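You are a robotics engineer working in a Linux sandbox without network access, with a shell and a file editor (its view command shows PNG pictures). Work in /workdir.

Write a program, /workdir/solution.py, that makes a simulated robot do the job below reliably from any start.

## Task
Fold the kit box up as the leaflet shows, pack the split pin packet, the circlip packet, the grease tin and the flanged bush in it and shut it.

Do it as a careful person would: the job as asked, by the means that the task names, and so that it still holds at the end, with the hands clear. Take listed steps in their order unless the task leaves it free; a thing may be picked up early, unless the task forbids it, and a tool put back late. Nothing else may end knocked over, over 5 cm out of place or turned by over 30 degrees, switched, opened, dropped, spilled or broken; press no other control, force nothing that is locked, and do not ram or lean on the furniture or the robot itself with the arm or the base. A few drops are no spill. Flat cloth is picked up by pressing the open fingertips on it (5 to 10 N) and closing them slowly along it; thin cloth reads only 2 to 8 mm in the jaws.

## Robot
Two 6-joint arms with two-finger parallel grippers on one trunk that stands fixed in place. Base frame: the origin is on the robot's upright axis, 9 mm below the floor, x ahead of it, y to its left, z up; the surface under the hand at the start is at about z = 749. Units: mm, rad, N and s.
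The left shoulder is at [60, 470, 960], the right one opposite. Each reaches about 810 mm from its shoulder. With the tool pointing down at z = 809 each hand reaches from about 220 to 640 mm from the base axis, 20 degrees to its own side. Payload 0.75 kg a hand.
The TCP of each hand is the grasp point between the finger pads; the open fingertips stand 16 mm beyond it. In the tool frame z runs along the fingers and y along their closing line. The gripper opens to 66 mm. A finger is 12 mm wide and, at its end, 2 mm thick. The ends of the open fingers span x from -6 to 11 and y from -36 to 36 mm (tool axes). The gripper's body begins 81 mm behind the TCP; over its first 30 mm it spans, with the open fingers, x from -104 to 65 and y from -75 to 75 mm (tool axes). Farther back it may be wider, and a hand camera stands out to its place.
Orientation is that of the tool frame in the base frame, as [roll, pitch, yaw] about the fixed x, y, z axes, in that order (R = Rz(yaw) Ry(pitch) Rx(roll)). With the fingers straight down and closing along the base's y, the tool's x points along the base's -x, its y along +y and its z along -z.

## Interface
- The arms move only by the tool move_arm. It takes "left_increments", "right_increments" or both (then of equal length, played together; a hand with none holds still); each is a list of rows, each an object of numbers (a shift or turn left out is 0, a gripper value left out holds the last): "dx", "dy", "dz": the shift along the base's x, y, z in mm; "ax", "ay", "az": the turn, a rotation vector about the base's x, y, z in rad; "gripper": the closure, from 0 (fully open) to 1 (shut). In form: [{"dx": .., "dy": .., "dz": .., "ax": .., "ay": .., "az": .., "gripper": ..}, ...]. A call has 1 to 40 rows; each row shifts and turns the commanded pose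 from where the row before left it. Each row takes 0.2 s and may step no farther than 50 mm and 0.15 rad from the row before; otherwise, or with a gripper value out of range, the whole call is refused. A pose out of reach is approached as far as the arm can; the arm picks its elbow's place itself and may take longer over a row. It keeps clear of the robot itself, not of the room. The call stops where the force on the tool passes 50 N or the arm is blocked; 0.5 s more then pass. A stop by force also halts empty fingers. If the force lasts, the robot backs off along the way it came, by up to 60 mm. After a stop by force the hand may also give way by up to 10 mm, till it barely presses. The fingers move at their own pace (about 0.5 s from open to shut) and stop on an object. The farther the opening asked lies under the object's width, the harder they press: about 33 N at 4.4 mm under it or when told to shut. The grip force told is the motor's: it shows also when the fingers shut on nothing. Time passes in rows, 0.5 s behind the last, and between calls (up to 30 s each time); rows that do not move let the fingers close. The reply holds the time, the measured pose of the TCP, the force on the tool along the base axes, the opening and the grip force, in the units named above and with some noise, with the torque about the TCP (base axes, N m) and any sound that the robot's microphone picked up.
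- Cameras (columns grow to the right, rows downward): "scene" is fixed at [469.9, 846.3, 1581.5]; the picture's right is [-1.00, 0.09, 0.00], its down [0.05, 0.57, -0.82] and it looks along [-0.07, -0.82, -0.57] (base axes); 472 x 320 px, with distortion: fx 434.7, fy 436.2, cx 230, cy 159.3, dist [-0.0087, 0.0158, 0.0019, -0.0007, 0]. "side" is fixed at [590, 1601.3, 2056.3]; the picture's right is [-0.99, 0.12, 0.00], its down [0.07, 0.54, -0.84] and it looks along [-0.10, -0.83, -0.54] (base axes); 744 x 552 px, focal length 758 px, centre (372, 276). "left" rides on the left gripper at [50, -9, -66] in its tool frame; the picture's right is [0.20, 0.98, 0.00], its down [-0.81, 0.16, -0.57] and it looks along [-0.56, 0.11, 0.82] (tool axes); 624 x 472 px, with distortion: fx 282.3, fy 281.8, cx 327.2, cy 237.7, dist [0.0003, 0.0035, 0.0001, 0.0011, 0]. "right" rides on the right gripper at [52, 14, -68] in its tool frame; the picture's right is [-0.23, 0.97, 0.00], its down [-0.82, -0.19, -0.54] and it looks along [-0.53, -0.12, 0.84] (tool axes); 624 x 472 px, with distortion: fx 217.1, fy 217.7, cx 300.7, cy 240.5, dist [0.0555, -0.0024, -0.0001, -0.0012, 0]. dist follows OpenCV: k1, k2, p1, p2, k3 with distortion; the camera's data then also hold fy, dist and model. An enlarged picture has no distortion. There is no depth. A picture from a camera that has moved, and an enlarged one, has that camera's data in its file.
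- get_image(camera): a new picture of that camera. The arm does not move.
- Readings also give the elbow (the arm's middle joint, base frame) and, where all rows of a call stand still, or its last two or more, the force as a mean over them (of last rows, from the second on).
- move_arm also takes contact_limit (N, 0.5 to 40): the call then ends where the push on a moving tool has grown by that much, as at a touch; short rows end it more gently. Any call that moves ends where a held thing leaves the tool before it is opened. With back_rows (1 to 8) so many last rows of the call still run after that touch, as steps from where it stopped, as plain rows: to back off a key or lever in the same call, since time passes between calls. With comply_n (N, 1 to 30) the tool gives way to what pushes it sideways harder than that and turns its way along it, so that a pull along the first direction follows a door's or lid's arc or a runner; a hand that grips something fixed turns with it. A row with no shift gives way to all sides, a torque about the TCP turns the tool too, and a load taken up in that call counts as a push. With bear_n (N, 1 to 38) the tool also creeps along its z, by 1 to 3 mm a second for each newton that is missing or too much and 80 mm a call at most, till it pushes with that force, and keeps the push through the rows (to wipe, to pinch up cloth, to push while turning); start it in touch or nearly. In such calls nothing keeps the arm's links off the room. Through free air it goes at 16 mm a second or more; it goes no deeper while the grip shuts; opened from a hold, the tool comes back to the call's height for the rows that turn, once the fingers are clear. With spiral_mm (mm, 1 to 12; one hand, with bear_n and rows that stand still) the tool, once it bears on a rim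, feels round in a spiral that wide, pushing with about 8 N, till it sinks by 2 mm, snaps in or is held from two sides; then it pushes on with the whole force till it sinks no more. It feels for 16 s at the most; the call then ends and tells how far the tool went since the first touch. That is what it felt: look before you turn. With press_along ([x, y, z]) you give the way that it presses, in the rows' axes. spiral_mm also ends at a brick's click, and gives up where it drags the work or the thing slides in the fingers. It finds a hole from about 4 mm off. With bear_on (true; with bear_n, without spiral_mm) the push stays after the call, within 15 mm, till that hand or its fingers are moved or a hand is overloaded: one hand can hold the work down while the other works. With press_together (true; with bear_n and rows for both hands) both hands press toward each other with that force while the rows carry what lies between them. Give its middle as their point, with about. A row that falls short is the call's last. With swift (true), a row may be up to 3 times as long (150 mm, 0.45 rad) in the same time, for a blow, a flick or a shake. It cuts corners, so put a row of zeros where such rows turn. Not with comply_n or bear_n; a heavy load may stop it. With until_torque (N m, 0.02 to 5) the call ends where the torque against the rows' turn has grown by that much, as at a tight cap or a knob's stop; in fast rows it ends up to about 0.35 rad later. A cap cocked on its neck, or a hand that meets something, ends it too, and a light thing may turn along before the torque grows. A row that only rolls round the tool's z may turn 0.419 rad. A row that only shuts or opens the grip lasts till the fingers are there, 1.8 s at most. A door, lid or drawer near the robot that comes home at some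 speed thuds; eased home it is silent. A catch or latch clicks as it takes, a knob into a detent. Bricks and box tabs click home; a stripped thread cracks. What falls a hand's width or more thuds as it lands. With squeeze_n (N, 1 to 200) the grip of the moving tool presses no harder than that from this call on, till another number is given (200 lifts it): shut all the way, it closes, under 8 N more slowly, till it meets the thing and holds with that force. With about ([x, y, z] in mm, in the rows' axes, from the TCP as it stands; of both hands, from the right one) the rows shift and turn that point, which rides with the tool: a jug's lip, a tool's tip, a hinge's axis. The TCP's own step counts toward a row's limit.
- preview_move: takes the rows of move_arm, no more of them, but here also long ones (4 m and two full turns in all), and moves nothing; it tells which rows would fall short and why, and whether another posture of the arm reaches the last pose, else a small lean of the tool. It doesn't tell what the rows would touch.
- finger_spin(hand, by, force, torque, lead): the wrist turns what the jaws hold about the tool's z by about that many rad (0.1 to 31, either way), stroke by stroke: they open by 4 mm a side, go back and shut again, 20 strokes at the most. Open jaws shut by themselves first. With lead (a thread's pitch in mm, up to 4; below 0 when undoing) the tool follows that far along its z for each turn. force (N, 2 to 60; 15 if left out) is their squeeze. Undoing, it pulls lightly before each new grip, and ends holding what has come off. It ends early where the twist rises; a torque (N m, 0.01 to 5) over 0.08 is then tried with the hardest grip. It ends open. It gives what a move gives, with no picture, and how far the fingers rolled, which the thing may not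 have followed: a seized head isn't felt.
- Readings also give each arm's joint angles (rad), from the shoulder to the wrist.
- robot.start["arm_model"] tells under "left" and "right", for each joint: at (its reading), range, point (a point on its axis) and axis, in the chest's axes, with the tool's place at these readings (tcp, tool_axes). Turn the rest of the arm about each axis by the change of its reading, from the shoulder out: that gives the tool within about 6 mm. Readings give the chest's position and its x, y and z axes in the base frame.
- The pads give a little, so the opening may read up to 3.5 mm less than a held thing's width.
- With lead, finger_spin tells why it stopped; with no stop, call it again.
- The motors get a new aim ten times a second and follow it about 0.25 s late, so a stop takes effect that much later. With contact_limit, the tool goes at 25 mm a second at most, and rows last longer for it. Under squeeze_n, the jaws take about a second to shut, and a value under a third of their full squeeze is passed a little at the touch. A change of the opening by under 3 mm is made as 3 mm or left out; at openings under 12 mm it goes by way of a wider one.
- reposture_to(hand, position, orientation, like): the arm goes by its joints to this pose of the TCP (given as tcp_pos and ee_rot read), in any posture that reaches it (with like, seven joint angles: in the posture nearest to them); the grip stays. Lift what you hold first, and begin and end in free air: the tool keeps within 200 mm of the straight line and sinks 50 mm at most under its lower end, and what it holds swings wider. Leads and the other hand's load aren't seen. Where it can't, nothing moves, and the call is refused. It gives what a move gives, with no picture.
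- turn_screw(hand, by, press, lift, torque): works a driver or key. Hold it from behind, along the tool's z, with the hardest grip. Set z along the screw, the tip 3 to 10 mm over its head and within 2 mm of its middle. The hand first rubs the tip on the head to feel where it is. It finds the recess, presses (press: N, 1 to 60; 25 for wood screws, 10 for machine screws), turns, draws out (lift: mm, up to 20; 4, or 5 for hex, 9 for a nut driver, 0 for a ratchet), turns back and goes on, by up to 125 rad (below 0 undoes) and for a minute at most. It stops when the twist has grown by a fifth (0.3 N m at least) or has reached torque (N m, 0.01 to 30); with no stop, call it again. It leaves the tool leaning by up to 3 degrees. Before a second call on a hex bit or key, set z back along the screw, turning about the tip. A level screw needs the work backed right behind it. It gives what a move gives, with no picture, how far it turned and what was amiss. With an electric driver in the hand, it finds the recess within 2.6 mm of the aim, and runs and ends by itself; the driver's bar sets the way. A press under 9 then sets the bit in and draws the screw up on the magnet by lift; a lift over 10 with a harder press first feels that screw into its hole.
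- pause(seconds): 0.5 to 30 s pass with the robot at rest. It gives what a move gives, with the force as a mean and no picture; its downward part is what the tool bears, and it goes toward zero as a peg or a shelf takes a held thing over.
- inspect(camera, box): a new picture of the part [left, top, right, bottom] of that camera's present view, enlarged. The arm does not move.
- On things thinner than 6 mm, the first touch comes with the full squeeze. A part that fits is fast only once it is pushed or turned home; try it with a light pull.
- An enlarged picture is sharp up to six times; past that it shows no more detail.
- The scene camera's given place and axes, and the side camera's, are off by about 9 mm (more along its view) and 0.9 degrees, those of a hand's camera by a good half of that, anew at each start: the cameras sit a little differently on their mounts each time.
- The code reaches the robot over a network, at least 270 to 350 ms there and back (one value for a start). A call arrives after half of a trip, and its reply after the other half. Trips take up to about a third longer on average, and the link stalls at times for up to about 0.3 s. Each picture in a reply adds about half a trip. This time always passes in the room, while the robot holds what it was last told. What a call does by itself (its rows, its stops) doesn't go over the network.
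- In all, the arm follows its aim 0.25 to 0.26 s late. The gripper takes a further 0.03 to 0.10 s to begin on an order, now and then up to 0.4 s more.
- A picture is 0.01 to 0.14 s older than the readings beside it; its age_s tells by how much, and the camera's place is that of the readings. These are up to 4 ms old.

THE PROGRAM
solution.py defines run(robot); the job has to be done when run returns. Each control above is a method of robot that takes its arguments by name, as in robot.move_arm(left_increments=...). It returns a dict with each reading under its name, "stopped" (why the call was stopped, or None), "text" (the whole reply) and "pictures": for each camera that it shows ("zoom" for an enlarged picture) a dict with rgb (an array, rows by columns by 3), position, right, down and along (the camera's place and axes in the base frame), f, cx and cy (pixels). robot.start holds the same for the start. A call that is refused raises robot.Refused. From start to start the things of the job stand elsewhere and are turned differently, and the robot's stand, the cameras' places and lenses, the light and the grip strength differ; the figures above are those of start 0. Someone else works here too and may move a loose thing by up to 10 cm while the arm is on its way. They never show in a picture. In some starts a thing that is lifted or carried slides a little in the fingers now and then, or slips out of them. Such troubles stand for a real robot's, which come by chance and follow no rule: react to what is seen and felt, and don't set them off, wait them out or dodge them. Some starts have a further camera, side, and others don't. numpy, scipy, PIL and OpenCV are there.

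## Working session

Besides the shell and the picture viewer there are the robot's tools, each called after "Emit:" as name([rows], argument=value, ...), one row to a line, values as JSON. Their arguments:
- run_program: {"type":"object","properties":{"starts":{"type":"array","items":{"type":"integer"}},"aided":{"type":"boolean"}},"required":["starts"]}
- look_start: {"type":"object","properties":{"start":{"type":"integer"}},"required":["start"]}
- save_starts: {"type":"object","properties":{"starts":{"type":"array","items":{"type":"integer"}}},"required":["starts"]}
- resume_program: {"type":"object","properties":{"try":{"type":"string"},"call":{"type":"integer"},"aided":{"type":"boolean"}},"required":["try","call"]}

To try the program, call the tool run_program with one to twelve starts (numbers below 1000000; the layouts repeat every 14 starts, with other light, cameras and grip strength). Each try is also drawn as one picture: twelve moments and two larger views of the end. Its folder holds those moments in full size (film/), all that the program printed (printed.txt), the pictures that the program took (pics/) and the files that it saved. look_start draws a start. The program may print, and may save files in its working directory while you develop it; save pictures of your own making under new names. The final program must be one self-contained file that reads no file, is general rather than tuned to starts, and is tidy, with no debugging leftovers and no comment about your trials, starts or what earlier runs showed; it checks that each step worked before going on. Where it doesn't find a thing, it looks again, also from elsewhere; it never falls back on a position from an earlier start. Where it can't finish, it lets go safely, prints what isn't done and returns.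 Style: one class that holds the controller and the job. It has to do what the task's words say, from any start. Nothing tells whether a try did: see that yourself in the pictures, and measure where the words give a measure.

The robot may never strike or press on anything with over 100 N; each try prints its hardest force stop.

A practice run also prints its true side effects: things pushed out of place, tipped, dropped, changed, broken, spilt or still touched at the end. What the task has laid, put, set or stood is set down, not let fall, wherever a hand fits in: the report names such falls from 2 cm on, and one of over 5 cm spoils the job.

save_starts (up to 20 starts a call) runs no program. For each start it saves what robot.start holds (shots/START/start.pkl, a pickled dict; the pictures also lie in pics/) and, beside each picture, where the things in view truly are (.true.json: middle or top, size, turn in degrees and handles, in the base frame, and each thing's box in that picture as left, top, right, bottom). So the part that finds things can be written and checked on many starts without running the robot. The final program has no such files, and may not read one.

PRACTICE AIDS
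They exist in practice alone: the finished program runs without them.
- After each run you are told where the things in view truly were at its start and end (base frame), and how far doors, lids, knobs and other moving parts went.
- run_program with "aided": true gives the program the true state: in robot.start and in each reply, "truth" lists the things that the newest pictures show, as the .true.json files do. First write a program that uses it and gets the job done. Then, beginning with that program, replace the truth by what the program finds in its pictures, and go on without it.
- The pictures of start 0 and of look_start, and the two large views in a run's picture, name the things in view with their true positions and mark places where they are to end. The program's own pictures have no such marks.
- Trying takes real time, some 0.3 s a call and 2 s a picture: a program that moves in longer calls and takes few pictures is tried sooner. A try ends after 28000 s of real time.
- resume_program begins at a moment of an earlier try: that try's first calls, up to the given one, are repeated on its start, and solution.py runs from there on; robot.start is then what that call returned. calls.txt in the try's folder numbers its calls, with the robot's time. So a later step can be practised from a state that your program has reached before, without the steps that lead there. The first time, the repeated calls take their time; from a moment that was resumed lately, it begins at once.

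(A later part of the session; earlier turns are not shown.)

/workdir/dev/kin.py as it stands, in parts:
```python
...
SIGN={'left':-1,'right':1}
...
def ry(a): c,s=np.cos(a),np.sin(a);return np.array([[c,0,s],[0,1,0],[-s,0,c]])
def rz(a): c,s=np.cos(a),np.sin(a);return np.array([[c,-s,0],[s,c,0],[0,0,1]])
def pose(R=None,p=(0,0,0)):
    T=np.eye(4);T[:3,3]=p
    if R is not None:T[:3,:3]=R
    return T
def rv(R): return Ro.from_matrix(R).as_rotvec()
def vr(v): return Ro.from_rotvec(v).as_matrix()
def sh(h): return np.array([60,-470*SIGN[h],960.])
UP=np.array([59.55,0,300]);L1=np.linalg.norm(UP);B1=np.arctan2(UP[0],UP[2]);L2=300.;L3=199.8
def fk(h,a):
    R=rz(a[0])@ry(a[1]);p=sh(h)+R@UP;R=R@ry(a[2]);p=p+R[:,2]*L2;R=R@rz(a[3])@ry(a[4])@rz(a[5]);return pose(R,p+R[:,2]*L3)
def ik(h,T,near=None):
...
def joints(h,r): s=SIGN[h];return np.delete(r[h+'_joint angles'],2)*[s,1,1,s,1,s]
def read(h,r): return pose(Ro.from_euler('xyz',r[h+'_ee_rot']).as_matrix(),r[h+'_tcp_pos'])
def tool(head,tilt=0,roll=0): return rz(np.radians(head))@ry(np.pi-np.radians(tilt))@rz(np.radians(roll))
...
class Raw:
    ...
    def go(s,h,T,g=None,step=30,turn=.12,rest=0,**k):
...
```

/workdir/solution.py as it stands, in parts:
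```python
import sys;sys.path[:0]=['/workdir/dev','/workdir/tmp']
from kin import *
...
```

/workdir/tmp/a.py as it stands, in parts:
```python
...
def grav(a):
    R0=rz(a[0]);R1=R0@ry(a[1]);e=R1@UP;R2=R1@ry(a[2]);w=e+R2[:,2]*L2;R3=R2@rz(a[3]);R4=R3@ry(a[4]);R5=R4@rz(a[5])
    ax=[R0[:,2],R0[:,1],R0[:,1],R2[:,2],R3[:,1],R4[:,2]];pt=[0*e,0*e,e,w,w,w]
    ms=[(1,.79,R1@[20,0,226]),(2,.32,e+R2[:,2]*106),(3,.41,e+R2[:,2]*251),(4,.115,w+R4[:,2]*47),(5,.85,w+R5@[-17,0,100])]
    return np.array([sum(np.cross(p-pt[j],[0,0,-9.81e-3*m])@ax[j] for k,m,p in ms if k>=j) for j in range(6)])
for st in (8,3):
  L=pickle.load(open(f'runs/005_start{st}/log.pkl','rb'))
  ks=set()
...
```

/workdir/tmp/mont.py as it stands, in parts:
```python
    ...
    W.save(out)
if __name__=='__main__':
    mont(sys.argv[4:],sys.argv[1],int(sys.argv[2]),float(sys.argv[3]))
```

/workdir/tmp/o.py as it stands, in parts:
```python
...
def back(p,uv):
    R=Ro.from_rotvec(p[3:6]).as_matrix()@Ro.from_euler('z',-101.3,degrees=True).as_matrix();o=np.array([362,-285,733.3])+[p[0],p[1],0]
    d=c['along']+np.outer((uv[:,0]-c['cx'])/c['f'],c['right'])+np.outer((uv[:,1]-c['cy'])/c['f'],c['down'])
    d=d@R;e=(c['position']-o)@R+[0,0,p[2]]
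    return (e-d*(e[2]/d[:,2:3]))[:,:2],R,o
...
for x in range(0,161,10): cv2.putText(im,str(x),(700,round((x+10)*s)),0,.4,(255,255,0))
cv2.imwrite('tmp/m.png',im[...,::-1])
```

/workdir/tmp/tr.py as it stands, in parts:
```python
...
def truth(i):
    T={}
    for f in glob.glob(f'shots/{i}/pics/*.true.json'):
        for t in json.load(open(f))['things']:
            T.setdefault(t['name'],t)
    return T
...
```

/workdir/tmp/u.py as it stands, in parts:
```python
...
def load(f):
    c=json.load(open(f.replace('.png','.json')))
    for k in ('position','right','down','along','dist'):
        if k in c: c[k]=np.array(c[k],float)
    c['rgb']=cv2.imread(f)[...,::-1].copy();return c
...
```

```bash
cd /workdir && cat > dev/flat.py <<'E'
import sys;sys.path[:0]=['/workdir/dev','/workdir/tmp']
from kin import *
import cv2
from scipy.optimize import least_squares
from scipy.ndimage import map_coordinates
HALF=[(0,-175),(39,-175),(41,-177.8),(71,-177.8),(73,-175),(96.5,-175),(99,-127.8),(99,-120.7),(104.5,-120.7),(104.5,-128.2),(139,-128.2),(149,-108.2),(149,-68.2),(151,-68.2),(151,68.2),(149,68.2),(149,104),(139,124),(104.5,124),(104.5,120.6),(97,120.6),(97,127.5),(104,128.8),(113,134.5),(122,145),(130,158),(137,172),(137,231),(97,247),(97,254),(91,254),(79,294),(0,294)]
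def samples(step=5):
    P=[];N=[];I=[]
    for s in (1,-1):
        for i,(a,b) in enumerate(zip(np.array(HALF[:-1]),np.array(HALF[1:]))):
            L=np.linalg.norm(b-a)
            if L<8: continue
            for t in np.linspace(2.5,L-2.5,int(L/step)+1):
                p=a+(b-a)*t/L;d=(b-a)/L;P.append([s*p[0],p[1],3]);N.append([s*d[1],-d[0],0]);I.append(i)
    return np.array(P),np.array(N),np.array(I)
SP,SN,SI=samples()
def campose(c):
    u,_,v=np.linalg.svd(np.c_[c['right'],c['down'],c['along']]);return pose(u@v,c['position'])
def pix(c,Q):
    z=np.maximum(Q[...,2],1e-3);x=Q[...,0]/z;y=Q[...,1]/z
    k=c.get('dist',np.zeros(5));r=np.minimum(x*x+y*y,3.5);g=1+k[0]*r+k[1]*r*r
    return np.stack([c['f']*(x*g+2*k[2]*x*y+k[3]*(r+2*x*x))+c['cx'],c.get('fy',c['f'])*(y*g+k[2]*(r+2*y*y)+2*k[3]*x*y)+c['cy']],-1)
def ap(T,P): return np.asarray(P)@T[:3,:3].T+T[:3,3]
inv=np.linalg.inv
def fingermask(c,C,w):
    m=np.zeros(c['rgb'].shape[:2],'u1')
    for s in (1,-1):
        P=[[x,s*(w/2+y),z] for z,xs,ys in ((17,(-4,8),(-1,3)),(-32,(-20,24),(2,23)),(-50,(-28,31),(4,27)),(-62,(-28,28),(5,27)),(-80,(-28,-10),(5,27))) for x in xs for y in ys]
        Q=ap(inv(C),P);Q[:,2]=np.maximum(Q[:,2],3)
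        cv2.fillConvexPoly(m,cv2.convexHull(np.clip(pix(c,Q),-5000,5000).astype('i4')),1)
    return cv2.dilate(m,np.ones((13,13)))
def samp(im,uv): return map_coordinates(im,[uv[...,1],uv[...,0]],order=1,mode='constant')
def edges(c,T,g,free,rad):
    Q=ap(T,SP);u=pix(c,Q);t=pix(c,ap(T,SP+np.cross(SN,[0,0,1])))-u;o=pix(c,ap(T,SP+SN))-u
    n=np.c_[t[:,1],-t[:,0]];n/=np.linalg.norm(n,axis=1)[:,None]+1e-9;n*=np.sign((n*o).sum(1))[:,None]
    s=np.arange(-rad-1,rad+1.1,.5);U=u[:,None]+n[:,None]*s[None,:,None];v=samp(g,U);d=(v[:,:-2]-v[:,2:])*(samp(free,U)[:,1:-1]>.99)
    k=d[:,1:-1].argmax(1)+1;i=np.arange(len(u));a,b,e=d[i,k-1],d[i,k],d[i,k+1]
    off=s[k+1]+.25*(a-e)/np.minimum(a-2*b+e,-1e-6);ok=(b>3)&(samp(free,u)>.99)&(Q[:,2]>.5*np.hypot(Q[:,0],Q[:,1]))
    return np.nonzero(ok)[0],(u+n*off[:,None])[ok],n[ok]
def fit(c,T,mask):
    im=c['rgb'].astype('f4');g=cv2.GaussianBlur(im[...,0]-im[...,2],(0,0),.8);free=(1-mask).astype('f4');free[:3]=free[-3:]=free[:,:3]=free[:,-3:]=0
    f=cv2.GaussianBlur(g/(im.sum(2)+60),(0,0),2)
    best=-1e9;A=ap(T,SP-SN*4);B=ap(T,SP+SN*4)
    for w in np.mgrid[-.12:.121:.015,-.12:.121:.015,-.08:.081:.04].reshape(3,-1).T:
        R=vr(w);a=pix(c,A@R.T);b=pix(c,B@R.T);sc=(np.clip(samp(f,a)-samp(f,b),-.06,.06)*samp(free,a)*samp(free,b)).sum()
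        if sc>best: best,W=sc,R
    T=pose(W)@T
    for rad in (10,5,3,2):
        i,u,n=edges(c,T,g,free,rad)
        r=least_squares(lambda p:((pix(c,ap(pose(vr(p[:3]/200),p[3:])@T,SP[i]))-u)*n).sum(1),np.zeros(6),loss='cauchy',f_scale=rad/5)
        T=pose(vr(r.x[:3]/200),r.x[3:])@T
    return T,i,u,n,r.fun
if __name__=='__main__':
  from tr import truth
  for st in (8,3):
    L=pickle.load(open(f'runs/005_start{st}/log.pkl','rb'));b=truth(st)['kit box'];B=pose(rz(np.radians(b['yaw'])),np.array(b['centre'])-[0,0,1.5]);out=[];ims=[]
    for j,(k,h,c,r) in enumerate(L):
        if k=='pic' and h in SIGN:
            W=campose(c);C=inv(read(h,r))@W;m=fingermask(c,C,r[h+'_gripper_width']);T,i,u,n,e=fit(c,inv(W)@B,m)
            im=c['rgb'].copy();im[m>0]+=20
            for p in pix(c,ap(inv(W)@B,SP)): cv2.circle(im,np.clip(p,-99,999).astype(int),1,(255,0,0),-1)
            for p,x in zip(u,e): cv2.circle(im,p.round().astype(int),1,(0,255,0) if abs(x)<1 else (0,0,255),-1)
            ims.append(im);path=[l for l in L[:j] if l[0]=='move'][-1][2]
            out.append(dict(h=h,c={a:v for a,v in c.items() if a!='rgb'},r=r,C=C,T=T,i=i,u=u,n=n,e=e,B=B,path=path))
    print([(len(o['e']),int((abs(o['e'])<1).sum()),round(float(np.median(abs(o['e']))),2)) for o in out])
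    pickle.dump(out,open(f'tmp/fit{st}.pkl','wb'))
  ims=ims[::9];cv2.imwrite('tmp/m.png',np.vstack([np.hstack(ims[:3]),np.hstack(ims[3:6])])[...,::-1])
E
time python3 dev/flat.py
```

```text
[(124, 113, 0.18), (84, 77, 0.24), (164, 139, 0.26), (175, 173, 0.14), (91, 91, 0.13), (143, 140, 0.15), (132, 123, 0.16), (126, 126, 0.13), (171, 161, 0.22), (117, 114, 0.18), (134, 123, 0.24), (196, 195, 0.24), (164, 150, 0.26), (142, 133, 0.17), (184, 171, 0.18), (161, 155, 0.21), (180, 179, 0.15), (195, 185, 0.17), (180, 170, 0.17), (103, 102, 0.14), (154, 149, 0.16), (166, 141, 0.29), (149, 141, 0.16), (97, 90, 0.18), (161, 155, 0.16), (157, 157, 0.17), (134, 133, 0.13), (177, 166, 0.29), (112, 102, 0.2), (146, 146, 0.15), (177, 165, 0.32), (172, 172, 0.18), (192, 183, 0.2), (128, 128, 0.12), (133, 126, 0.25), (198, 177, 0.22), (137, 137, 0.21), (139, 133, 0.13), (142, 142, 0.16), (178, 177, 0.19), (123, 118, 0.22), (139, 139, 0.16), (157, 157, 0.14), (171, 171, 0.25), (123, 114, 0.23), (121, 112, 0.19), (168, 160, 0.15), (177, 171, 0.3), (165, 149, 0.22), (130, 125, 0.22), (96, 85, 0.22)]
[(164, 123, 0.38), (54, 50, 0.13), (127, 117, 0.1), (172, 166, 0.12), (97, 82, 0.43), (95, 94, 0.11), (147, 146, 0.14), (94, 93, 0.12), (96, 96, 0.12), (146, 127, 0.17), (104, 98, 0.11), (158, 145, 0.23), (145, 141, 0.22), (151, 145, 0.17), (122, 113, 0.1), (121, 121, 0.1), (69, 63, 0.15), (158, 158, 0.11), (133, 133, 0.14), (168, 167, 0.14), (174, 165, 0.12), (115, 113, 0.14), (156, 148, 0.18), (129, 128, 0.13), (136, 136, 0.11), (128, 119, 0.17), (150, 136, 0.29), (121, 120, 0.12), (121, 115, 0.17), (166, 142, 0.21), (109, 109, 0.11), (172, 154, 0.17), (158, 144, 0.25), (176, 171, 0.14), (174, 173, 0.11), (146, 142, 0.18), (141, 141, 0.11), (104, 102, 0.13), (142, 134, 0.15), (151, 150, 0.16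), (163, 162, 0.13), (149, 142, 0.21), (152, 148, 0.16), (155, 141, 0.27), (107, 107, 0.15), (139, 137, 0.16), (148, 138, 0.1), (197, 193, 0.19), (184, 132, 0.64), (202, 184, 0.29), (105, 91, 0.21)]
real	0m17.998s
user	0m17.881s
sys	0m0.300s
```

View /workdir/tmp/m.png

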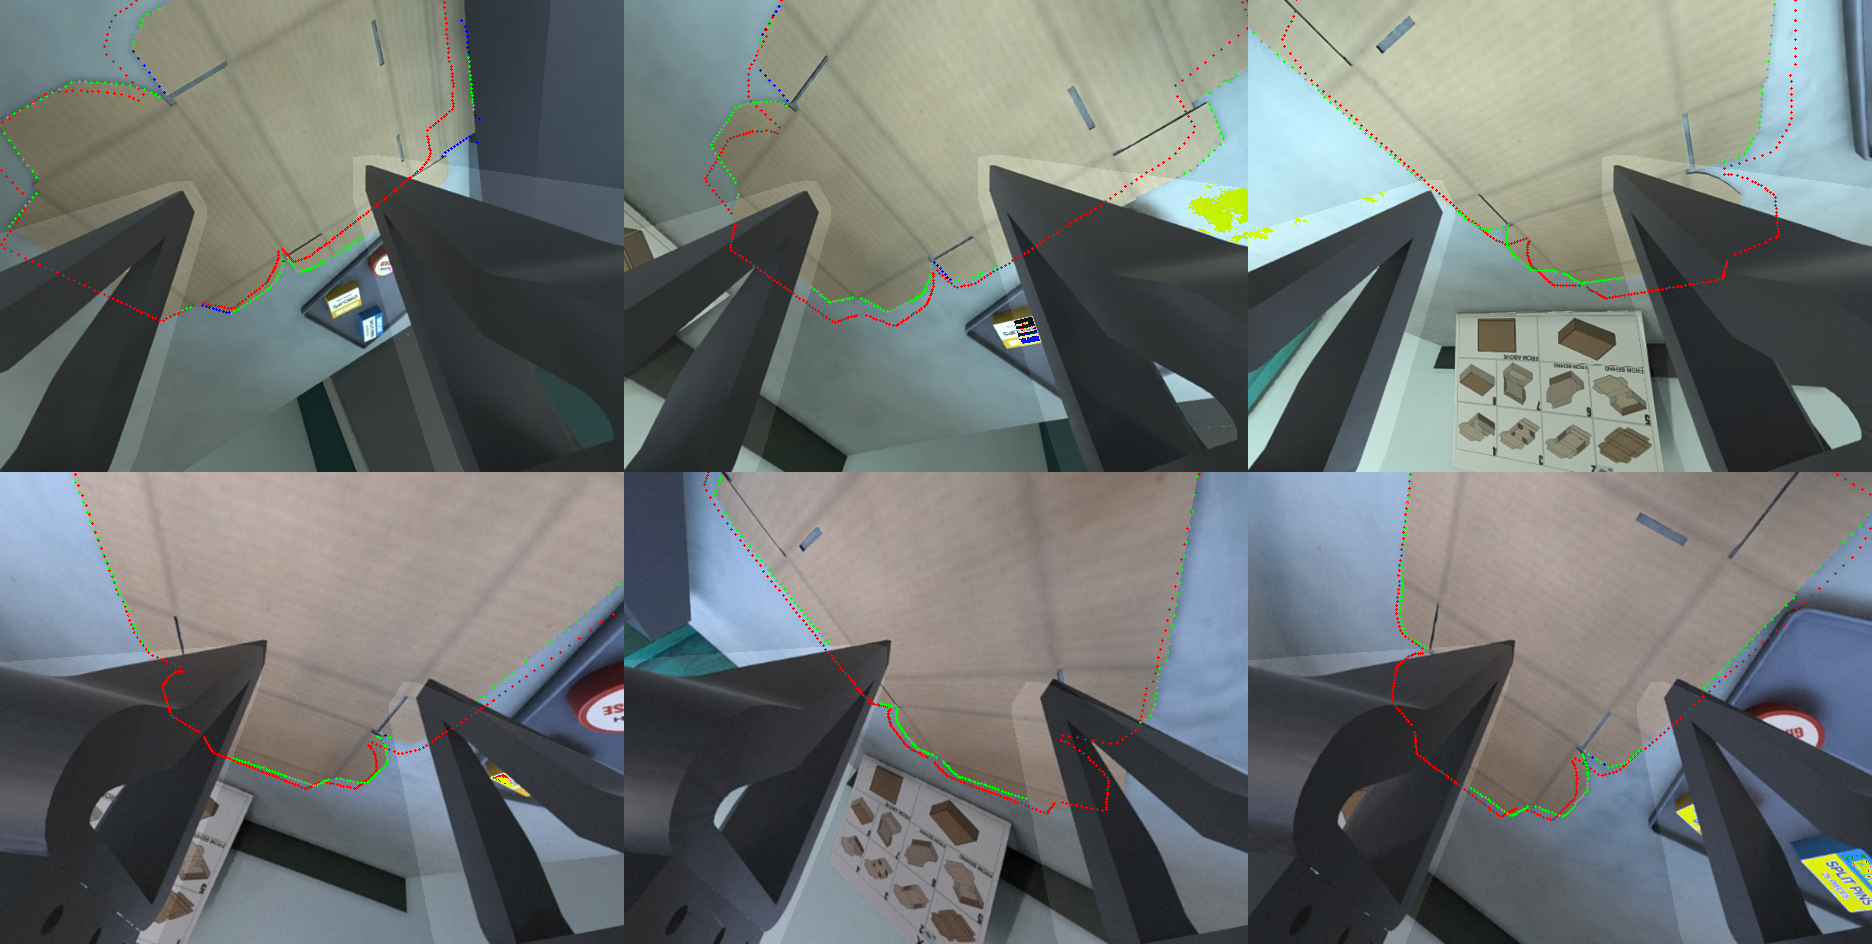

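```bash
cd /workdir && sed -n '/^def grav/,/^    return/p' tmp/a.py >> dev/kin.py && cat > tmp/b.py <<'E'
import sys;sys.path[:0]=['dev','tmp']
from flat import *
np.set_printoptions(suppress=True,linewidth=200,precision=1)
# outline offsets first
O=[o for st in (8,3) for o in pickle.load(open(f'tmp/fit{st}.pkl','rb'))]
off=np.zeros(len(HALF))
def lin(o):
    i=o['i'];P=SP[i]+SN[i]*off[SI[i]][:,None]
    f=lambda p,P=P:((pix(o['c'],ap(pose(vr(p[:3]/200),p[3:])@o['T'],P))-o['u'])*o['n']).sum(1)
    r=least_squares(f,np.zeros(6),loss='cauchy',f_scale=.3);w=1/np.sqrt(1+(r.fun/.3)**2)
    J=np.array([f(r.x+d*.01)-r.fun for d in np.eye(6)]).T/.01*w[:,None];K=np.zeros((len(i),len(HALF)));K[np.arange(len(i)),SI[i]]=(f(r.x,P+SN[i])-r.fun)*w
    o['T']=pose(vr(r.x[:3]/200),r.x[3:])@o['T'];o['H']=J.T@J/.3**2/4
    K=K-J@np.linalg.lstsq(J,K,rcond=None)[0];return K,r.fun*w
for it in range(3):
    KK=[lin(o) for o in O];K=np.vstack([k for k,e in KK]);e=np.concatenate([e for k,e in KK])
    pr=np.ones(len(HALF))*2;pr[13]=1e4
    off-=np.linalg.solve(K.T@K+np.diag(pr),K.T@e+pr*off)
print([(HALF[i],round(float(off[i]),1)) for i in sorted(set(SI))],np.median(abs(e)))
for o in O: lin(o)
pickle.dump(O,open('tmp/fitall.pkl','wb'))
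E
python3 tmp/b.py
cat > tmp/c.py <<'E'
import sys;sys.path[:0]=['dev','tmp']
from flat import *
np.set_printoptions(suppress=True,linewidth=200,precision=1)
O=pickle.load(open('tmp/fitall.pkl','rb'))
for S in (O[:24],O[24:48],O[51:75],O[75:99]):
    h=S[0]['h']
    for o in S:
        q=joints(h,o['r']);o['a']=ik(h,read(h,o['r']),q);o['G']=grav(o['a']);o['d']=np.sign(ik(h,o['path'][-3],q)-ik(h,o['path'][max(-4,-len(o['path']))],q))
        o['W']=np.linalg.cholesky(inv(inv(o['H'])+np.eye(6)*.4**2)).T;o['C']=S[0]['C']
    def err(p,o):
        a=o['a']+(p[0:6]+p[6:12]*o['G']+p[12:18]*o['d']+p[30:36]*np.tanh(o['G']/.05)+p[36:42]*np.sin(o['a'])+p[42:48]*np.cos(o['a']))/1e3
        W=fk(h,a)@o['C']@pose(vr(p[18:21]/1e3),p[21:24]);B=o['B']@pose(vr(p[24:27]/1e3),p[27:30])
        D=inv(W)@B@inv(o['T']);return np.r_[rv(D[:3,:3])*200,D[:3,3]]
    print('==',h)
    for name,on in (('mount+box',[3,4]),('+offs',[0,3,4]),('+grav',[0,1,3,4]),('+dir',[0,1,2,3,4]),('+gsign',[0,1,5,3,4]),('+ecc',[0,1,5,6,7,3,4])):
        sd=np.r_[[40]*6,[5,5,5,60,60,60],[10]*6,[10]*3,[5]*3,[3,3,10,2,2,2],[15]*6,[10]*12]*np.repeat([k in on for k in range(8)],6)
        ix=np.nonzero(sd)[0]
        def full(x): p=np.zeros(48);p[ix]=x*sd[ix];return p
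        r=least_squares(lambda x:np.r_[np.concatenate([o['W']@err(full(x),o) for o in S]),x],np.zeros(len(ix)),loss='soft_l1',f_scale=2);p=full(r.x)
        print(name,'rms %.2f'%np.sqrt(np.mean(r.fun[:144]**2)),np.median(np.abs([err(p,o) for o in S]),0))
        if name in('+gsign',): print('   off',p[:6],'G',p[6:12],'sg',p[30:36],'\n   mount',p[18:24],'box',p[24:30])
        if name=='+dir': print('   ',p[12:18])
E
python3 tmp/c.py
```

```text
[((0, -175), 0.2), ((41, -177.8), 0.3), ((73, -175), 0.1), ((96.5, -175), 0.1), ((104.5, -128.2), 0.6), ((139, -128.2), 0.3), ((149, -108.2), 0.1), ((151, -68.2), -0.0), ((149, 68.2), 0.0), ((149, 104), 0.4), ((139, 124), 0.9), ((104, 128.8), 0.7), ((113, 134.5), 0.9), ((122, 145), 1.0), ((130, 158), 1.0), ((137, 172), 1.2), ((137, 231), 1.0), ((91, 254), 1.6), ((79, 294), 1.0)] 0.10401709432824184
== right
mount+box rms 3.02 [0.9 1.  0.7 0.9 1.  0.6]
+offs rms 0.41 [0.1 0.1 0.1 0.3 0.3 0.1]
+grav rms 0.41 [0.1 0.1 0.1 0.3 0.3 0.1]
+dir rms 0.39 [0.2 0.1 0.1 0.3 0.2 0.1]
    [-0.1  0.2  0.3 -0.1  0.7 -0.4]
+gsign rms 0.41 [0.1 0.1 0.1 0.3 0.3 0.1]
   off [ 16.3   0.2  -1.  -21.5 -18.    2. ] G [-0.   0.1 -0.6  2.2 -1.  -3.5] sg [ 0.   0.  -0.1 -0.4  0.3  0.7] 
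   mount [-11.2   5.9   5.1  -6.7   1.7  -0.6] box [ 1.4  0.5  3.6 -3.3  0.7  0.2]
+ecc rms 0.38 [0.1 0.2 0.1 0.3 0.3 0.1]
== left
mount+box rms 3.75 [1.  1.3 0.6 1.  1.1 0.6]
+offs rms 0.46 [0.1 0.1 0.1 0.2 0.2 0.2]
+grav rms 0.42 [0.1 0.1 0.1 0.2 0.2 0.2]
+dir rms 0.41 [0.1 0.1 0.1 0.2 0.2 0.1]
    [ 0.  -0.3  0.1 -0.1  0.2 -0.1]
+gsign rms 0.41 [0.1 0.1 0.1 0.2 0.2 0.2]
   off [-4.5  9.5  0.1 41.5 28.8 41.3] G [-0.  -0.  -1.7 -0.8  4.7 -2.8] sg [-0.   1.3  0.   0.6 -1.3  1.8] 
   mount [ 1.2  5.7  8.1  0.5 -4.3 -6.3] box [ -0.6 -10.4   2.2  -0.6  -1.3  -0.4]
+ecc rms 0.38 [0.1 0.1 0.  0.2 0.2 0.1]
== right
mount+box rms 9.88 [3.5 2.9 2.7 3.  4.  1.7]
+offs rms 5.54 [0.1 0.3 0.2 0.6 0.3 0.1]
+grav rms 5.52 [0.2 0.3 0.2 0.5 0.3 0.1]
+dir rms 5.48 [0.2 0.4 0.3 0.6 0.3 0.2]
    [ 0.1 -0.4 -0.1  0.   1.  -0.1]
+gsign rms 5.52 [0.2 0.3 0.3 0.5 0.3 0.2]
   off [ 38.2   1.6 -10.3 -82.1 -20.9 -29.1] G [ 0.   0.5  0.9 -2.8 -6.4 11.5] sg [-0.   0.2 -1.4  2.1  0.2 -0.4] 
   mount [-1.5  1.3 -0.9 -0.7 -0.6 -0.3] box [-1.6  0.6 11.4  0.   1.5  1.4]
+ecc rms 5.46 [0.2 0.4 0.3 0.6 0.4 0.2]
== left
mount+box rms 1.67 [0.3 0.8 0.4 0.5 0.7 0.3]
+offs rms 0.63 [0.2 0.2 0.1 0.4 0.4 0.2]
+grav rms 0.62 [0.2 0.2 0.1 0.3 0.3 0.2]
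+dir rms 0.60 [0.2 0.2 0.1 0.3 0.4 0.2]
    [-0.2  0.   0.2  0.3 -0.1  0.2]
+gsign rms 0.62 [0.2 0.2 0.1 0.3 0.3 0.2]
   off [ 9.6 -7.4 12.1 -8.3 18.8 45.6] G [ 0.   0.2 -2.1  0.4  3.   2.9] sg [-0.  -1.   1.7 -0.1 -0.6 -0. ] 
   mount [-6.4 -2.4  3.  -4.9  3.4  1.8] box [ 4.8 -0.3 13.2 -0.9 -1.3 -1.2]
+ecc rms 0.59 [0.2 0.2 0.1 0.3 0.3 0.2]
```

```bash
cd /workdir && cat > tmp/d.py <<'E'
import sys;sys.path[:0]=['dev','tmp']
from flat import *
L=pickle.load(open('runs/005_start8/log.pkl','rb'));ims=[]
for h,m,n in (('right',[-11.2,5.9,5.1,-6.7,1.7,-.6],3),('left',[1.2,5.7,8.1,.5,-4.3,-6.3],3)):
    l=[l for l in L if l[0]=='pic' and l[1]==h];_,_,c,r=l[n];m=np.array(m);rgb=np.mean([x[2]['rgb'] for x in l[:24]],0)
    C=inv(read(h,r))@campose(c)@pose(vr(m[:3]/1e3),m[3:]);print(C[:3,3])
    for y in (-1,1):
        s=6;u,v=np.meshgrid(np.arange(70*s),np.arange(90*s));x=u/s-35;z=25-v/s
        P=np.stack([x,y*(33+np.maximum(0,14-z)*.09),z],-1);U=pix(c,ap(inv(C),P)).astype('f4')
        im=(255*(cv2.remap(rgb,U[...,0],U[...,1],2).clip(0,255)/255)**.6).astype('u1')
        for X in range(-30,31,10):
            for Z in range(-64,17,10): cv2.circle(im,((X+35)*s,(25-Z)*s),2 if X==0 else 1,(255,0,0),-1)
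        ims.append(im)
cv2.imwrite('tmp/m.png',np.hstack(ims)[...,::-1])
E
python3 tmp/d.py
```

```text
[ 56.3549506    8.73867999 -68.44808625]
[ 50.7339719  -18.25186304 -66.42957628]
```

View /workdir/tmp/m.png

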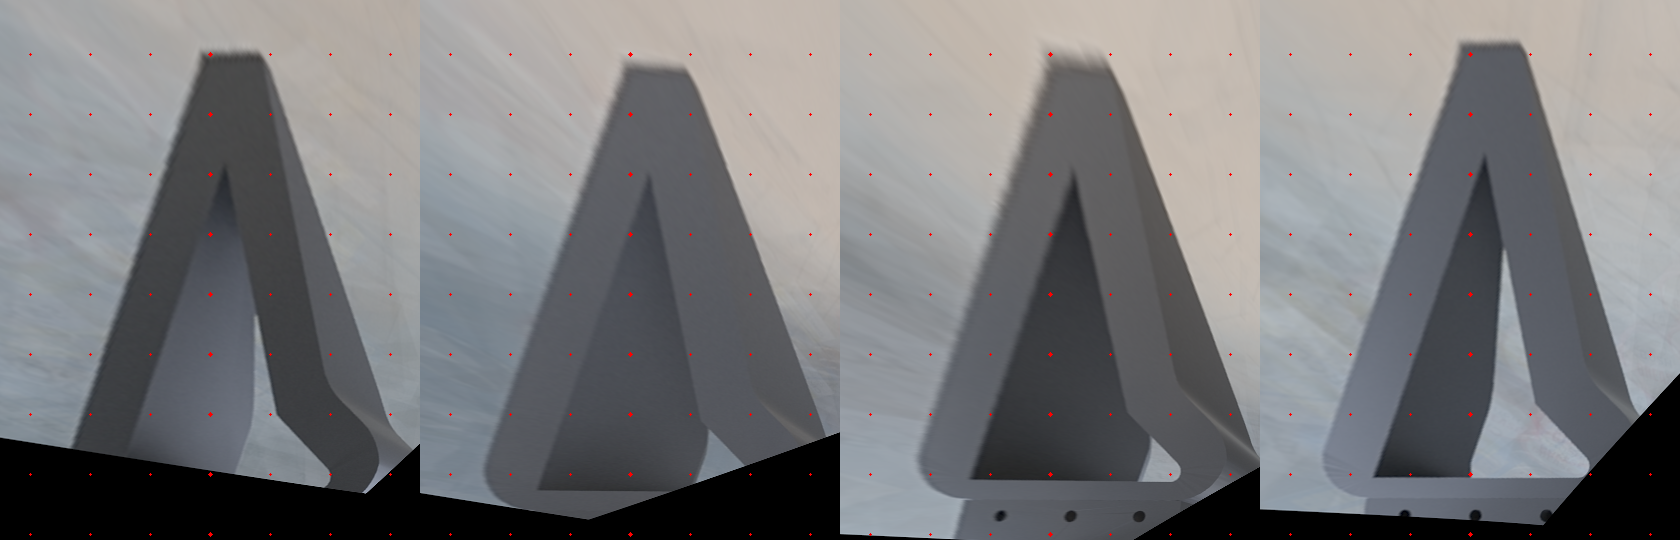

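```bash
cd /workdir && cat >> dev/kin.py <<'E'
def jac(a,p):
    R0=rz(a[0]);R1=R0@ry(a[1]);e=R1@UP;R2=R1@ry(a[2]);w=e+R2[:,2]*L2;R3=R2@rz(a[3]);R4=R3@ry(a[4])
    ax=np.array([R0[:,2],R0[:,1],R0[:,1],R2[:,2],R3[:,1],R4[:,2]]);pt=np.array([0*e,0*e,e,w,w,w])
    return np.r_[np.cross(ax,p-pt).T/1e3,ax.T]
E
cat > tmp/a.py <<'E'
import sys;sys.path[:0]=['dev','tmp']
from kin import *
from scipy.optimize import least_squares
np.set_printoptions(suppress=True,linewidth=200,precision=2)
for st in (8,3):
  L=pickle.load(open(f'runs/005_start{st}/log.pkl','rb'))
  S=pickle.load(open(f'shots/{st}/start.pkl','rb'))
  for H in SIGN:
    X=[];R0=read(H,S)[:3,:3].T@tool(0)
    for k,h,path,r in L[:-12]:
        if k=='move' and h==H and len(path)>4:
            q=joints(h,r);a=ik(h,read(h,r),q);d=ik(h,path[-3],q)-ik(h,path[-4],q)
            X.append((a,path[-1],d,grav(a),jac(a,read(h,r)[:3,3]-sh(h)).T@np.r_[r.get(h+'_mean force',r[h+'_force']),r[h+'_wrist_torque']]))
    D,G,T=[np.array([x[k] for x in X]) for k in (2,3,4)]
    def res(p):
        E=np.array([a-ik(H,pose(P[:3,:3]@R0@vr(p[3:6]/1e3),P[:3,3]+p[:3]),a) for a,P,*_ in X])*1e3
        return E-T*p[6:12]-G*p[12:18]
    p=least_squares(lambda p:np.r_[res(p).ravel(),p[12:]*.05],np.zeros(18)).x
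    print(st,H,'off',p[:6],'compl',p[6:12],'sag',p[13:17],'res',res(p).std(0),'\n   fric',np.median(-T*np.sign(D),0),np.std(T*np.sign(D),0))
print(np.c_[G[:,1],T[:,1],D[:,1],G[:,2],T[:,2],D[:,2]][:14])
E
python3 tmp/a.py
```

```text
8 left off [-0.29 -0.27  8.56  4.27 -3.44 -1.11] compl [ -1.21   7.02   5.18  11.89  -2.33 -25.73] sag [ 2.51  0.21 11.77 14.61] res [ 2.35 15.79  7.23  2.65  3.93  4.51] 
   fric [-0.03 -0.02  0.99  0.03 -0.64  0.  ] [0.27 0.42 0.29 0.07 0.69 0.02]
8 right off [ 1.53  1.18  7.96 -2.79 -5.21 -4.4 ] compl [-0.12 10.86  9.79  7.73 -8.01  2.24] sag [0.58 3.09 9.44 8.69] res [ 2.1  10.43  3.72  3.27  3.37  4.11] 
   fric [-0.04 -0.09  0.82  0.03 -0.48  0.01] [0.19 0.25 0.27 0.08 0.33 0.03]
3 left off [-1.19  0.03  5.24  0.28 -3.77 -0.11] compl [ -3.01  14.87   6.01 -25.76  -2.43 -23.39] sag [ 2.41 -1.09 24.01 25.18] res [ 2.68 14.87  8.53  4.94  6.71  6.36] 
   fric [-0.04  0.    0.86  0.   -0.61  0.  ] [0.29 0.42 0.52 0.05 0.59 0.02]
3 right off [ 3.48 -0.91  6.21 -4.43  2.95 -4.03] compl [-0.59  7.58  8.94  4.08 -5.44 45.66] sag [ 0.77  3.4   8.35 16.41] res [ 3.38 10.88  7.83  3.37  6.14  5.17] 
   fric [-0.03 -0.12  1.    0.01 -0.56  0.01] [0.17 0.28 0.28 0.07 0.34 0.02]
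[[ 8.1   0.27  0.06  3.83  1.01 -0.04]
 [ 8.51 -0.52  0.03  3.59 -0.5   0.01]
 [ 5.8   0.13 -0.04  3.36 -0.87  0.05]
 [ 4.03 -0.05 -0.02  3.91 -1.01  0.01]
 [ 6.27  0.18  0.05  3.61  0.98 -0.04]
 [ 8.13  0.25  0.04  3.75  1.09 -0.07]
 [ 7.71  0.65  0.    3.84  0.45 -0.01]
 [ 8.05 -0.46 -0.    3.57 -0.38  0.02]
 [ 7.38  0.2  -0.02  3.46 -1.03  0.03]
 [ 8.03  0.21  0.01  3.84  1.04 -0.05]
 [ 8.98  0.31  0.03  3.78  1.18 -0.05]
 [ 4.64  0.25 -0.07  3.72 -0.6   0.08]
 [ 5.84  0.12  0.04  4.14  0.92 -0.08]
 [ 8.89  0.4   0.1   3.92  1.14 -0.14]]
```

```bash
cd /workdir && cat > solution.py <<'E'
import sys;sys.path[:0]=['/workdir/dev','/workdir/tmp']
from kin import *
np.set_printoptions(suppress=True,linewidth=200,precision=1)
def run(robot):
    s=Raw(robot);h='right'
    s.go('left',pose(tool(-20),[380,380,1000]))
    s.go(h,pose(tool(40),[360,-190,860]),g=1,step=10);a0=ik(h,s.cmd[h]);out={}
    for name,v in (('a',[1,1,0,0,0,1]),('b',[0,0,1,1,0,0]),('c',[0,0,0,0,1,0])):
        out[name]=[]
        for x in list(range(0,33,4))+list(range(28,-33,-4))+list(range(-28,9,4)):
            a=a0+np.array(v)*x/1e3;s.go(h,fk(h,a));out[name].append(np.r_[x,(ik(h,read(h,s.r),a0)-a0)*1e3])
    out['p']=[]
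    for p in [(0,0,z) for z in (790,780,770,760,750,740,730)]+[(5,0,730),(10,0,730),(-10,0,730),(0,0,730),(0,5,730),(0,10,730),(0,-10,730),(0,0,730),(0,0,740),(0,0,750),(0,0,760),(0,0,770),(0,0,790)]:
        s.go(h,pose(tool(40),np.add(p,[360,-190,0])),step=4,rest=4);a=ik(h,read(h,s.r),a0);F=s.r['right_mean force']
        out['p'].append(np.r_[p,read(h,s.r)[:3,3],F,s.r['right_wrist_torque'],(a-ik(h,s.cmd[h],a))*1e3,jac(a,(read(h,s.r)@[4,0,16,1])[:3]-sh(h))[:3].T@F])
        if F[2]>35: break
    s.go(h,pose(tool(40),[360,-190,860]))
    pickle.dump(out,open('out.pkl','wb'))
E
```

```text
(no output)
```

Emit:
run_program(starts=[8], aided=true)

```text
start 8: the program ran to its end; ended at 135 s after 114 calls; force stops 0; side effects: none; picture: runs/006_start8/film.png
truly, at the start (base frame, mm): kit box middle [341.0, -181.0, 751.0], turned -128.0 degrees; split pin packet middle [534.0, 71.0, 762.0], turned -177.0 degrees; kit box inside top [343.0, -182.0, 752.0], turned -128.0 degrees; circlip packet middle [486.0, -7.0, 761.0], turned -80.0 degrees; grease tin middle [404.0, 54.0, 762.0], turned 139.0 degrees; flanged bush middle [476.0, 135.0, 761.0], turned -98.0 degrees; kit box front wall middle [266.0, -121.0, 751.0], turned to -0.0 degrees (shut 90.0, open 0.0); kit box wall top middle [244.0, -104.0, 751.0], turned to -0.0 degrees (shut 90.0, open 0.0); kit box left front ear middle [343.0, -22.0, 751.0], turned to -0.0 degrees (shut 90.0, open 0.0); kit box left side middle [420.0, -82.0, 751.0], turned to 0.0 degrees (shut 90.0, open 0.0); kit box inner wall middle [223.0, -87.0, 751.0], turned to -0.0 degrees (shut 90.0, open 0.0); service kit tray middle [479.0, 78.0, 756.0], turned -125.0 degrees; kit box back wall middle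 [417.0, -241.0, 751.0], turned to -0.0 degrees (shut 90.0, open 0.0); kit box right side middle [263.0, -280.0, 751.0], turned to 0.0 degrees (shut 90.0, open 0.0); kit box right front ear middle [187.0, -219.0, 751.0], turned to -0.0 degrees (shut 90.0, open 0.0); kit box left back ear middle [495.0, -142.0, 751.0], turned to 0.0 degrees (shut 90.0, open 0.0)
truly, at the end (base frame, mm): kit box middle [344.0, -178.0, 751.0], turned -128.0 degrees; split pin packet middle [534.0, 71.0, 762.0], turned -177.0 degrees; kit box inside top [346.0, -179.0, 752.0], turned -128.0 degrees; circlip packet middle [486.0, -7.0, 761.0], turned -80.0 degrees; grease tin middle [404.0, 54.0, 762.0], turned 139.0 degrees; flanged bush middle [476.0, 135.0, 761.0], turned -98.0 degrees; kit box back wall middle [420.0, -237.0, 751.0], turned to -0.0 degrees (shut 90.0, open 0.0); kit box front wall middle [269.0, -118.0, 751.0], turned to 0.0 degrees (shut 90.0, open 0.0); kit box right side middle [266.0, -277.0, 751.0], turned to 0.0 degrees (shut 90.0, open 0.0); kit box left side middle [423.0, -79.0, 751.0], turned to 0.0 degrees (shut 90.0, open 0.0); kit box wall top middle [247.0, -101.0, 751.0], turned to -0.0 degrees (shut 90.0, open 0.0); kit box right back ear middle [342.0, -336.0, 751.0], turned to 0.0 degrees (shut 90.0, open 0.0); kit box left back ear middle [498.0, -138.0, 751.0], turned to 0.0 degrees (shut 90.0, open 0.0); kit box right front ear middle [190.0, -216.0, 751.0], turned to 0.0 degrees (shut 90.0, open 0.0); kit box inner wall middle [225.0, -84.0, 751.0], turned to -0.0 degrees (shut 90.0, open 0.0); kit box lid middle [492.0, -294.0, 751.0], turned to -0.0 degrees (shut 90.0, open 0.0)
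truly, parts that move: kit box front wall turns from 90 (shut) to 0 (open) degrees: -0 at the start, -0 to -0 on the way, 0 at the end; kit box wall top turns from 90 (shut) to 0 (open) degrees: -0 at the start, -0 to -0 on the way, -0 at the end; kit box left front ear turns from 90 (shut) to 0 (open) degrees: -0 at the start, -0 to -0 on the way, 0 at the end; kit box left side turns from 90 (shut) to 0 (open) degrees: 0 at the start, 0 to 0 on the way, 0 at the end; kit box inner wall turns from 90 (shut) to 0 (open) degrees: -0 at the start, -0 to -0 on the way, -0 at the end; kit box back wall turns from 90 (shut) to 0 (open) degrees: -0 at the start, -0 to -0 on the way, -0 at the end; kit box right side turns from 90 (shut) to 0 (open) degrees: 0 at the start, 0 to 0 on the way, 0 at the end; kit box right front ear turns from 90 (shut) to 0 (open) degrees: -0 at the start, -0 to -0 on the way, 0 at the end
```

```bash
cd /workdir && python3 -c "
import pickle,numpy as np
np.set_printoptions(suppress=True,linewidth=200,precision=1)
o=pickle.load(open('runs/006_start8/out.pkl','rb'))
f=lambda v:' '.join('%g'%round(x,1) for x in v)
print('x',f(o['a'][:,0]))
for j,n in enumerate('aabbca'): print(j,f(o[n][:,j+1].round()))
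for r in o['p']: print(' | '.join(f(r[a:b]) for a,b in ((0,3),(3,6),(6,9),(12,18),(18,23))))
"
```

```text
Traceback (most recent call last):
  File "<string>", line 6, in <module>
    print('x',f(o['a'][:,0]))
                ~~~~~~^^^^^
TypeError: list indices must be integers or slices, not tuple
```

```bash
cd /workdir && python3 -c "
import pickle,numpy as np
o={k:np.array(v) for k,v in pickle.load(open('runs/006_start8/out.pkl','rb')).items()}
f=lambda v:' '.join('%g'%round(x,1) for x in v)
print('x',f(o['a'][:,0]))
for j,n in enumerate('aabbca'): print(j,f(o[n][:,j+1].round()))
for r in o['p']: print(' | '.join(f(r[a:b]) for a,b in ((0,3),(3,6),(6,9),(12,17),(18,23))))
"
```

```text
x 0 4 8 12 16 20 24 28 32 28 24 20 16 12 8 4 0 -4 -8 -12 -16 -20 -24 -28 -32 -28 -24 -20 -16 -12 -8 -4 0 4 8
0 -5 -5 -3 2 4 8 11 17 19 20 19 13 11 4 2 1 -2 -6 -15 -16 -20 -26 -31 -31 -35 -35 -33 -28 -27 -22 -17 -15 -9 -7 -2
1 -14 -13 -9 -6 -3 5 5 13 14 14 14 15 15 15 15 15 9 8 4 -1 -3 -11 -12 -18 -23 -23 -23 -22 -23 -22 -23 -20 -17 -16 -10
2 9 11 12 16 19 25 27 30 38 40 39 36 28 24 23 17 14 5 6 4 -2 -6 -12 -12 -22 -22 -19 -19 -14 -10 -6 2 1 5 12
3 16 16 27 27 36 36 36 45 46 46 42 40 34 32 30 25 22 16 13 10 8 6 4 -11 -11 -9 -9 -1 -1 8 7 7 16 16 25
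4 5 5 5 14 14 22 22 32 34 34 33 34 17 18 18 15 13 12 -0 -0 -7 -14 -19 -19 -25 -25 -23 -19 -14 -14 -9 -9 -6 9 9
5 -11 -12 -8 -2 -1 2 5 9 8 7 6 4 1 -7 -10 -11 -12 -17 -30 -28 -31 -35 -42 -40 -43 -43 -38 -34 -33 -27 -24 -22 -18 -16 -11
0 0 790 | 359.5 -190.1 795.2 | -0.2 0.3 1.1 | -6.9 -14.9 4.4 21.2 6 | 0.1 -0.5 -0.3 0.1 -0
0 0 780 | 359.4 -190.2 785.7 | -0.1 0.2 1.2 | -6.9 -16.7 5.4 21.7 6.7 | 0.1 -0.5 -0.3 0 0
0 0 770 | 359.9 -189.8 775.9 | 0.3 0.2 1.3 | -7 -16.4 4 22.2 6.8 | -0 -0.6 -0.4 -0 -0.1
0 0 760 | 360.8 -189.1 768.6 | -1 -0.9 9 | -8.1 -22.4 3 25.4 9.8 | 0 -3.4 -1.2 0 0.3
0 0 750 | 363.2 -186.6 768.5 | -4.7 -4.6 28.1 | -7.2 -46.5 3.3 24.8 16.6 | -0.1 -10.2 -2.9 0 1.4
0 0 740 | 367.5 -182.8 768.6 | -6.9 -6.4 35.4 | -7.9 -69.8 1.7 26.9 16.4 | -0 -12.8 -3.4 0.1 1.8
```

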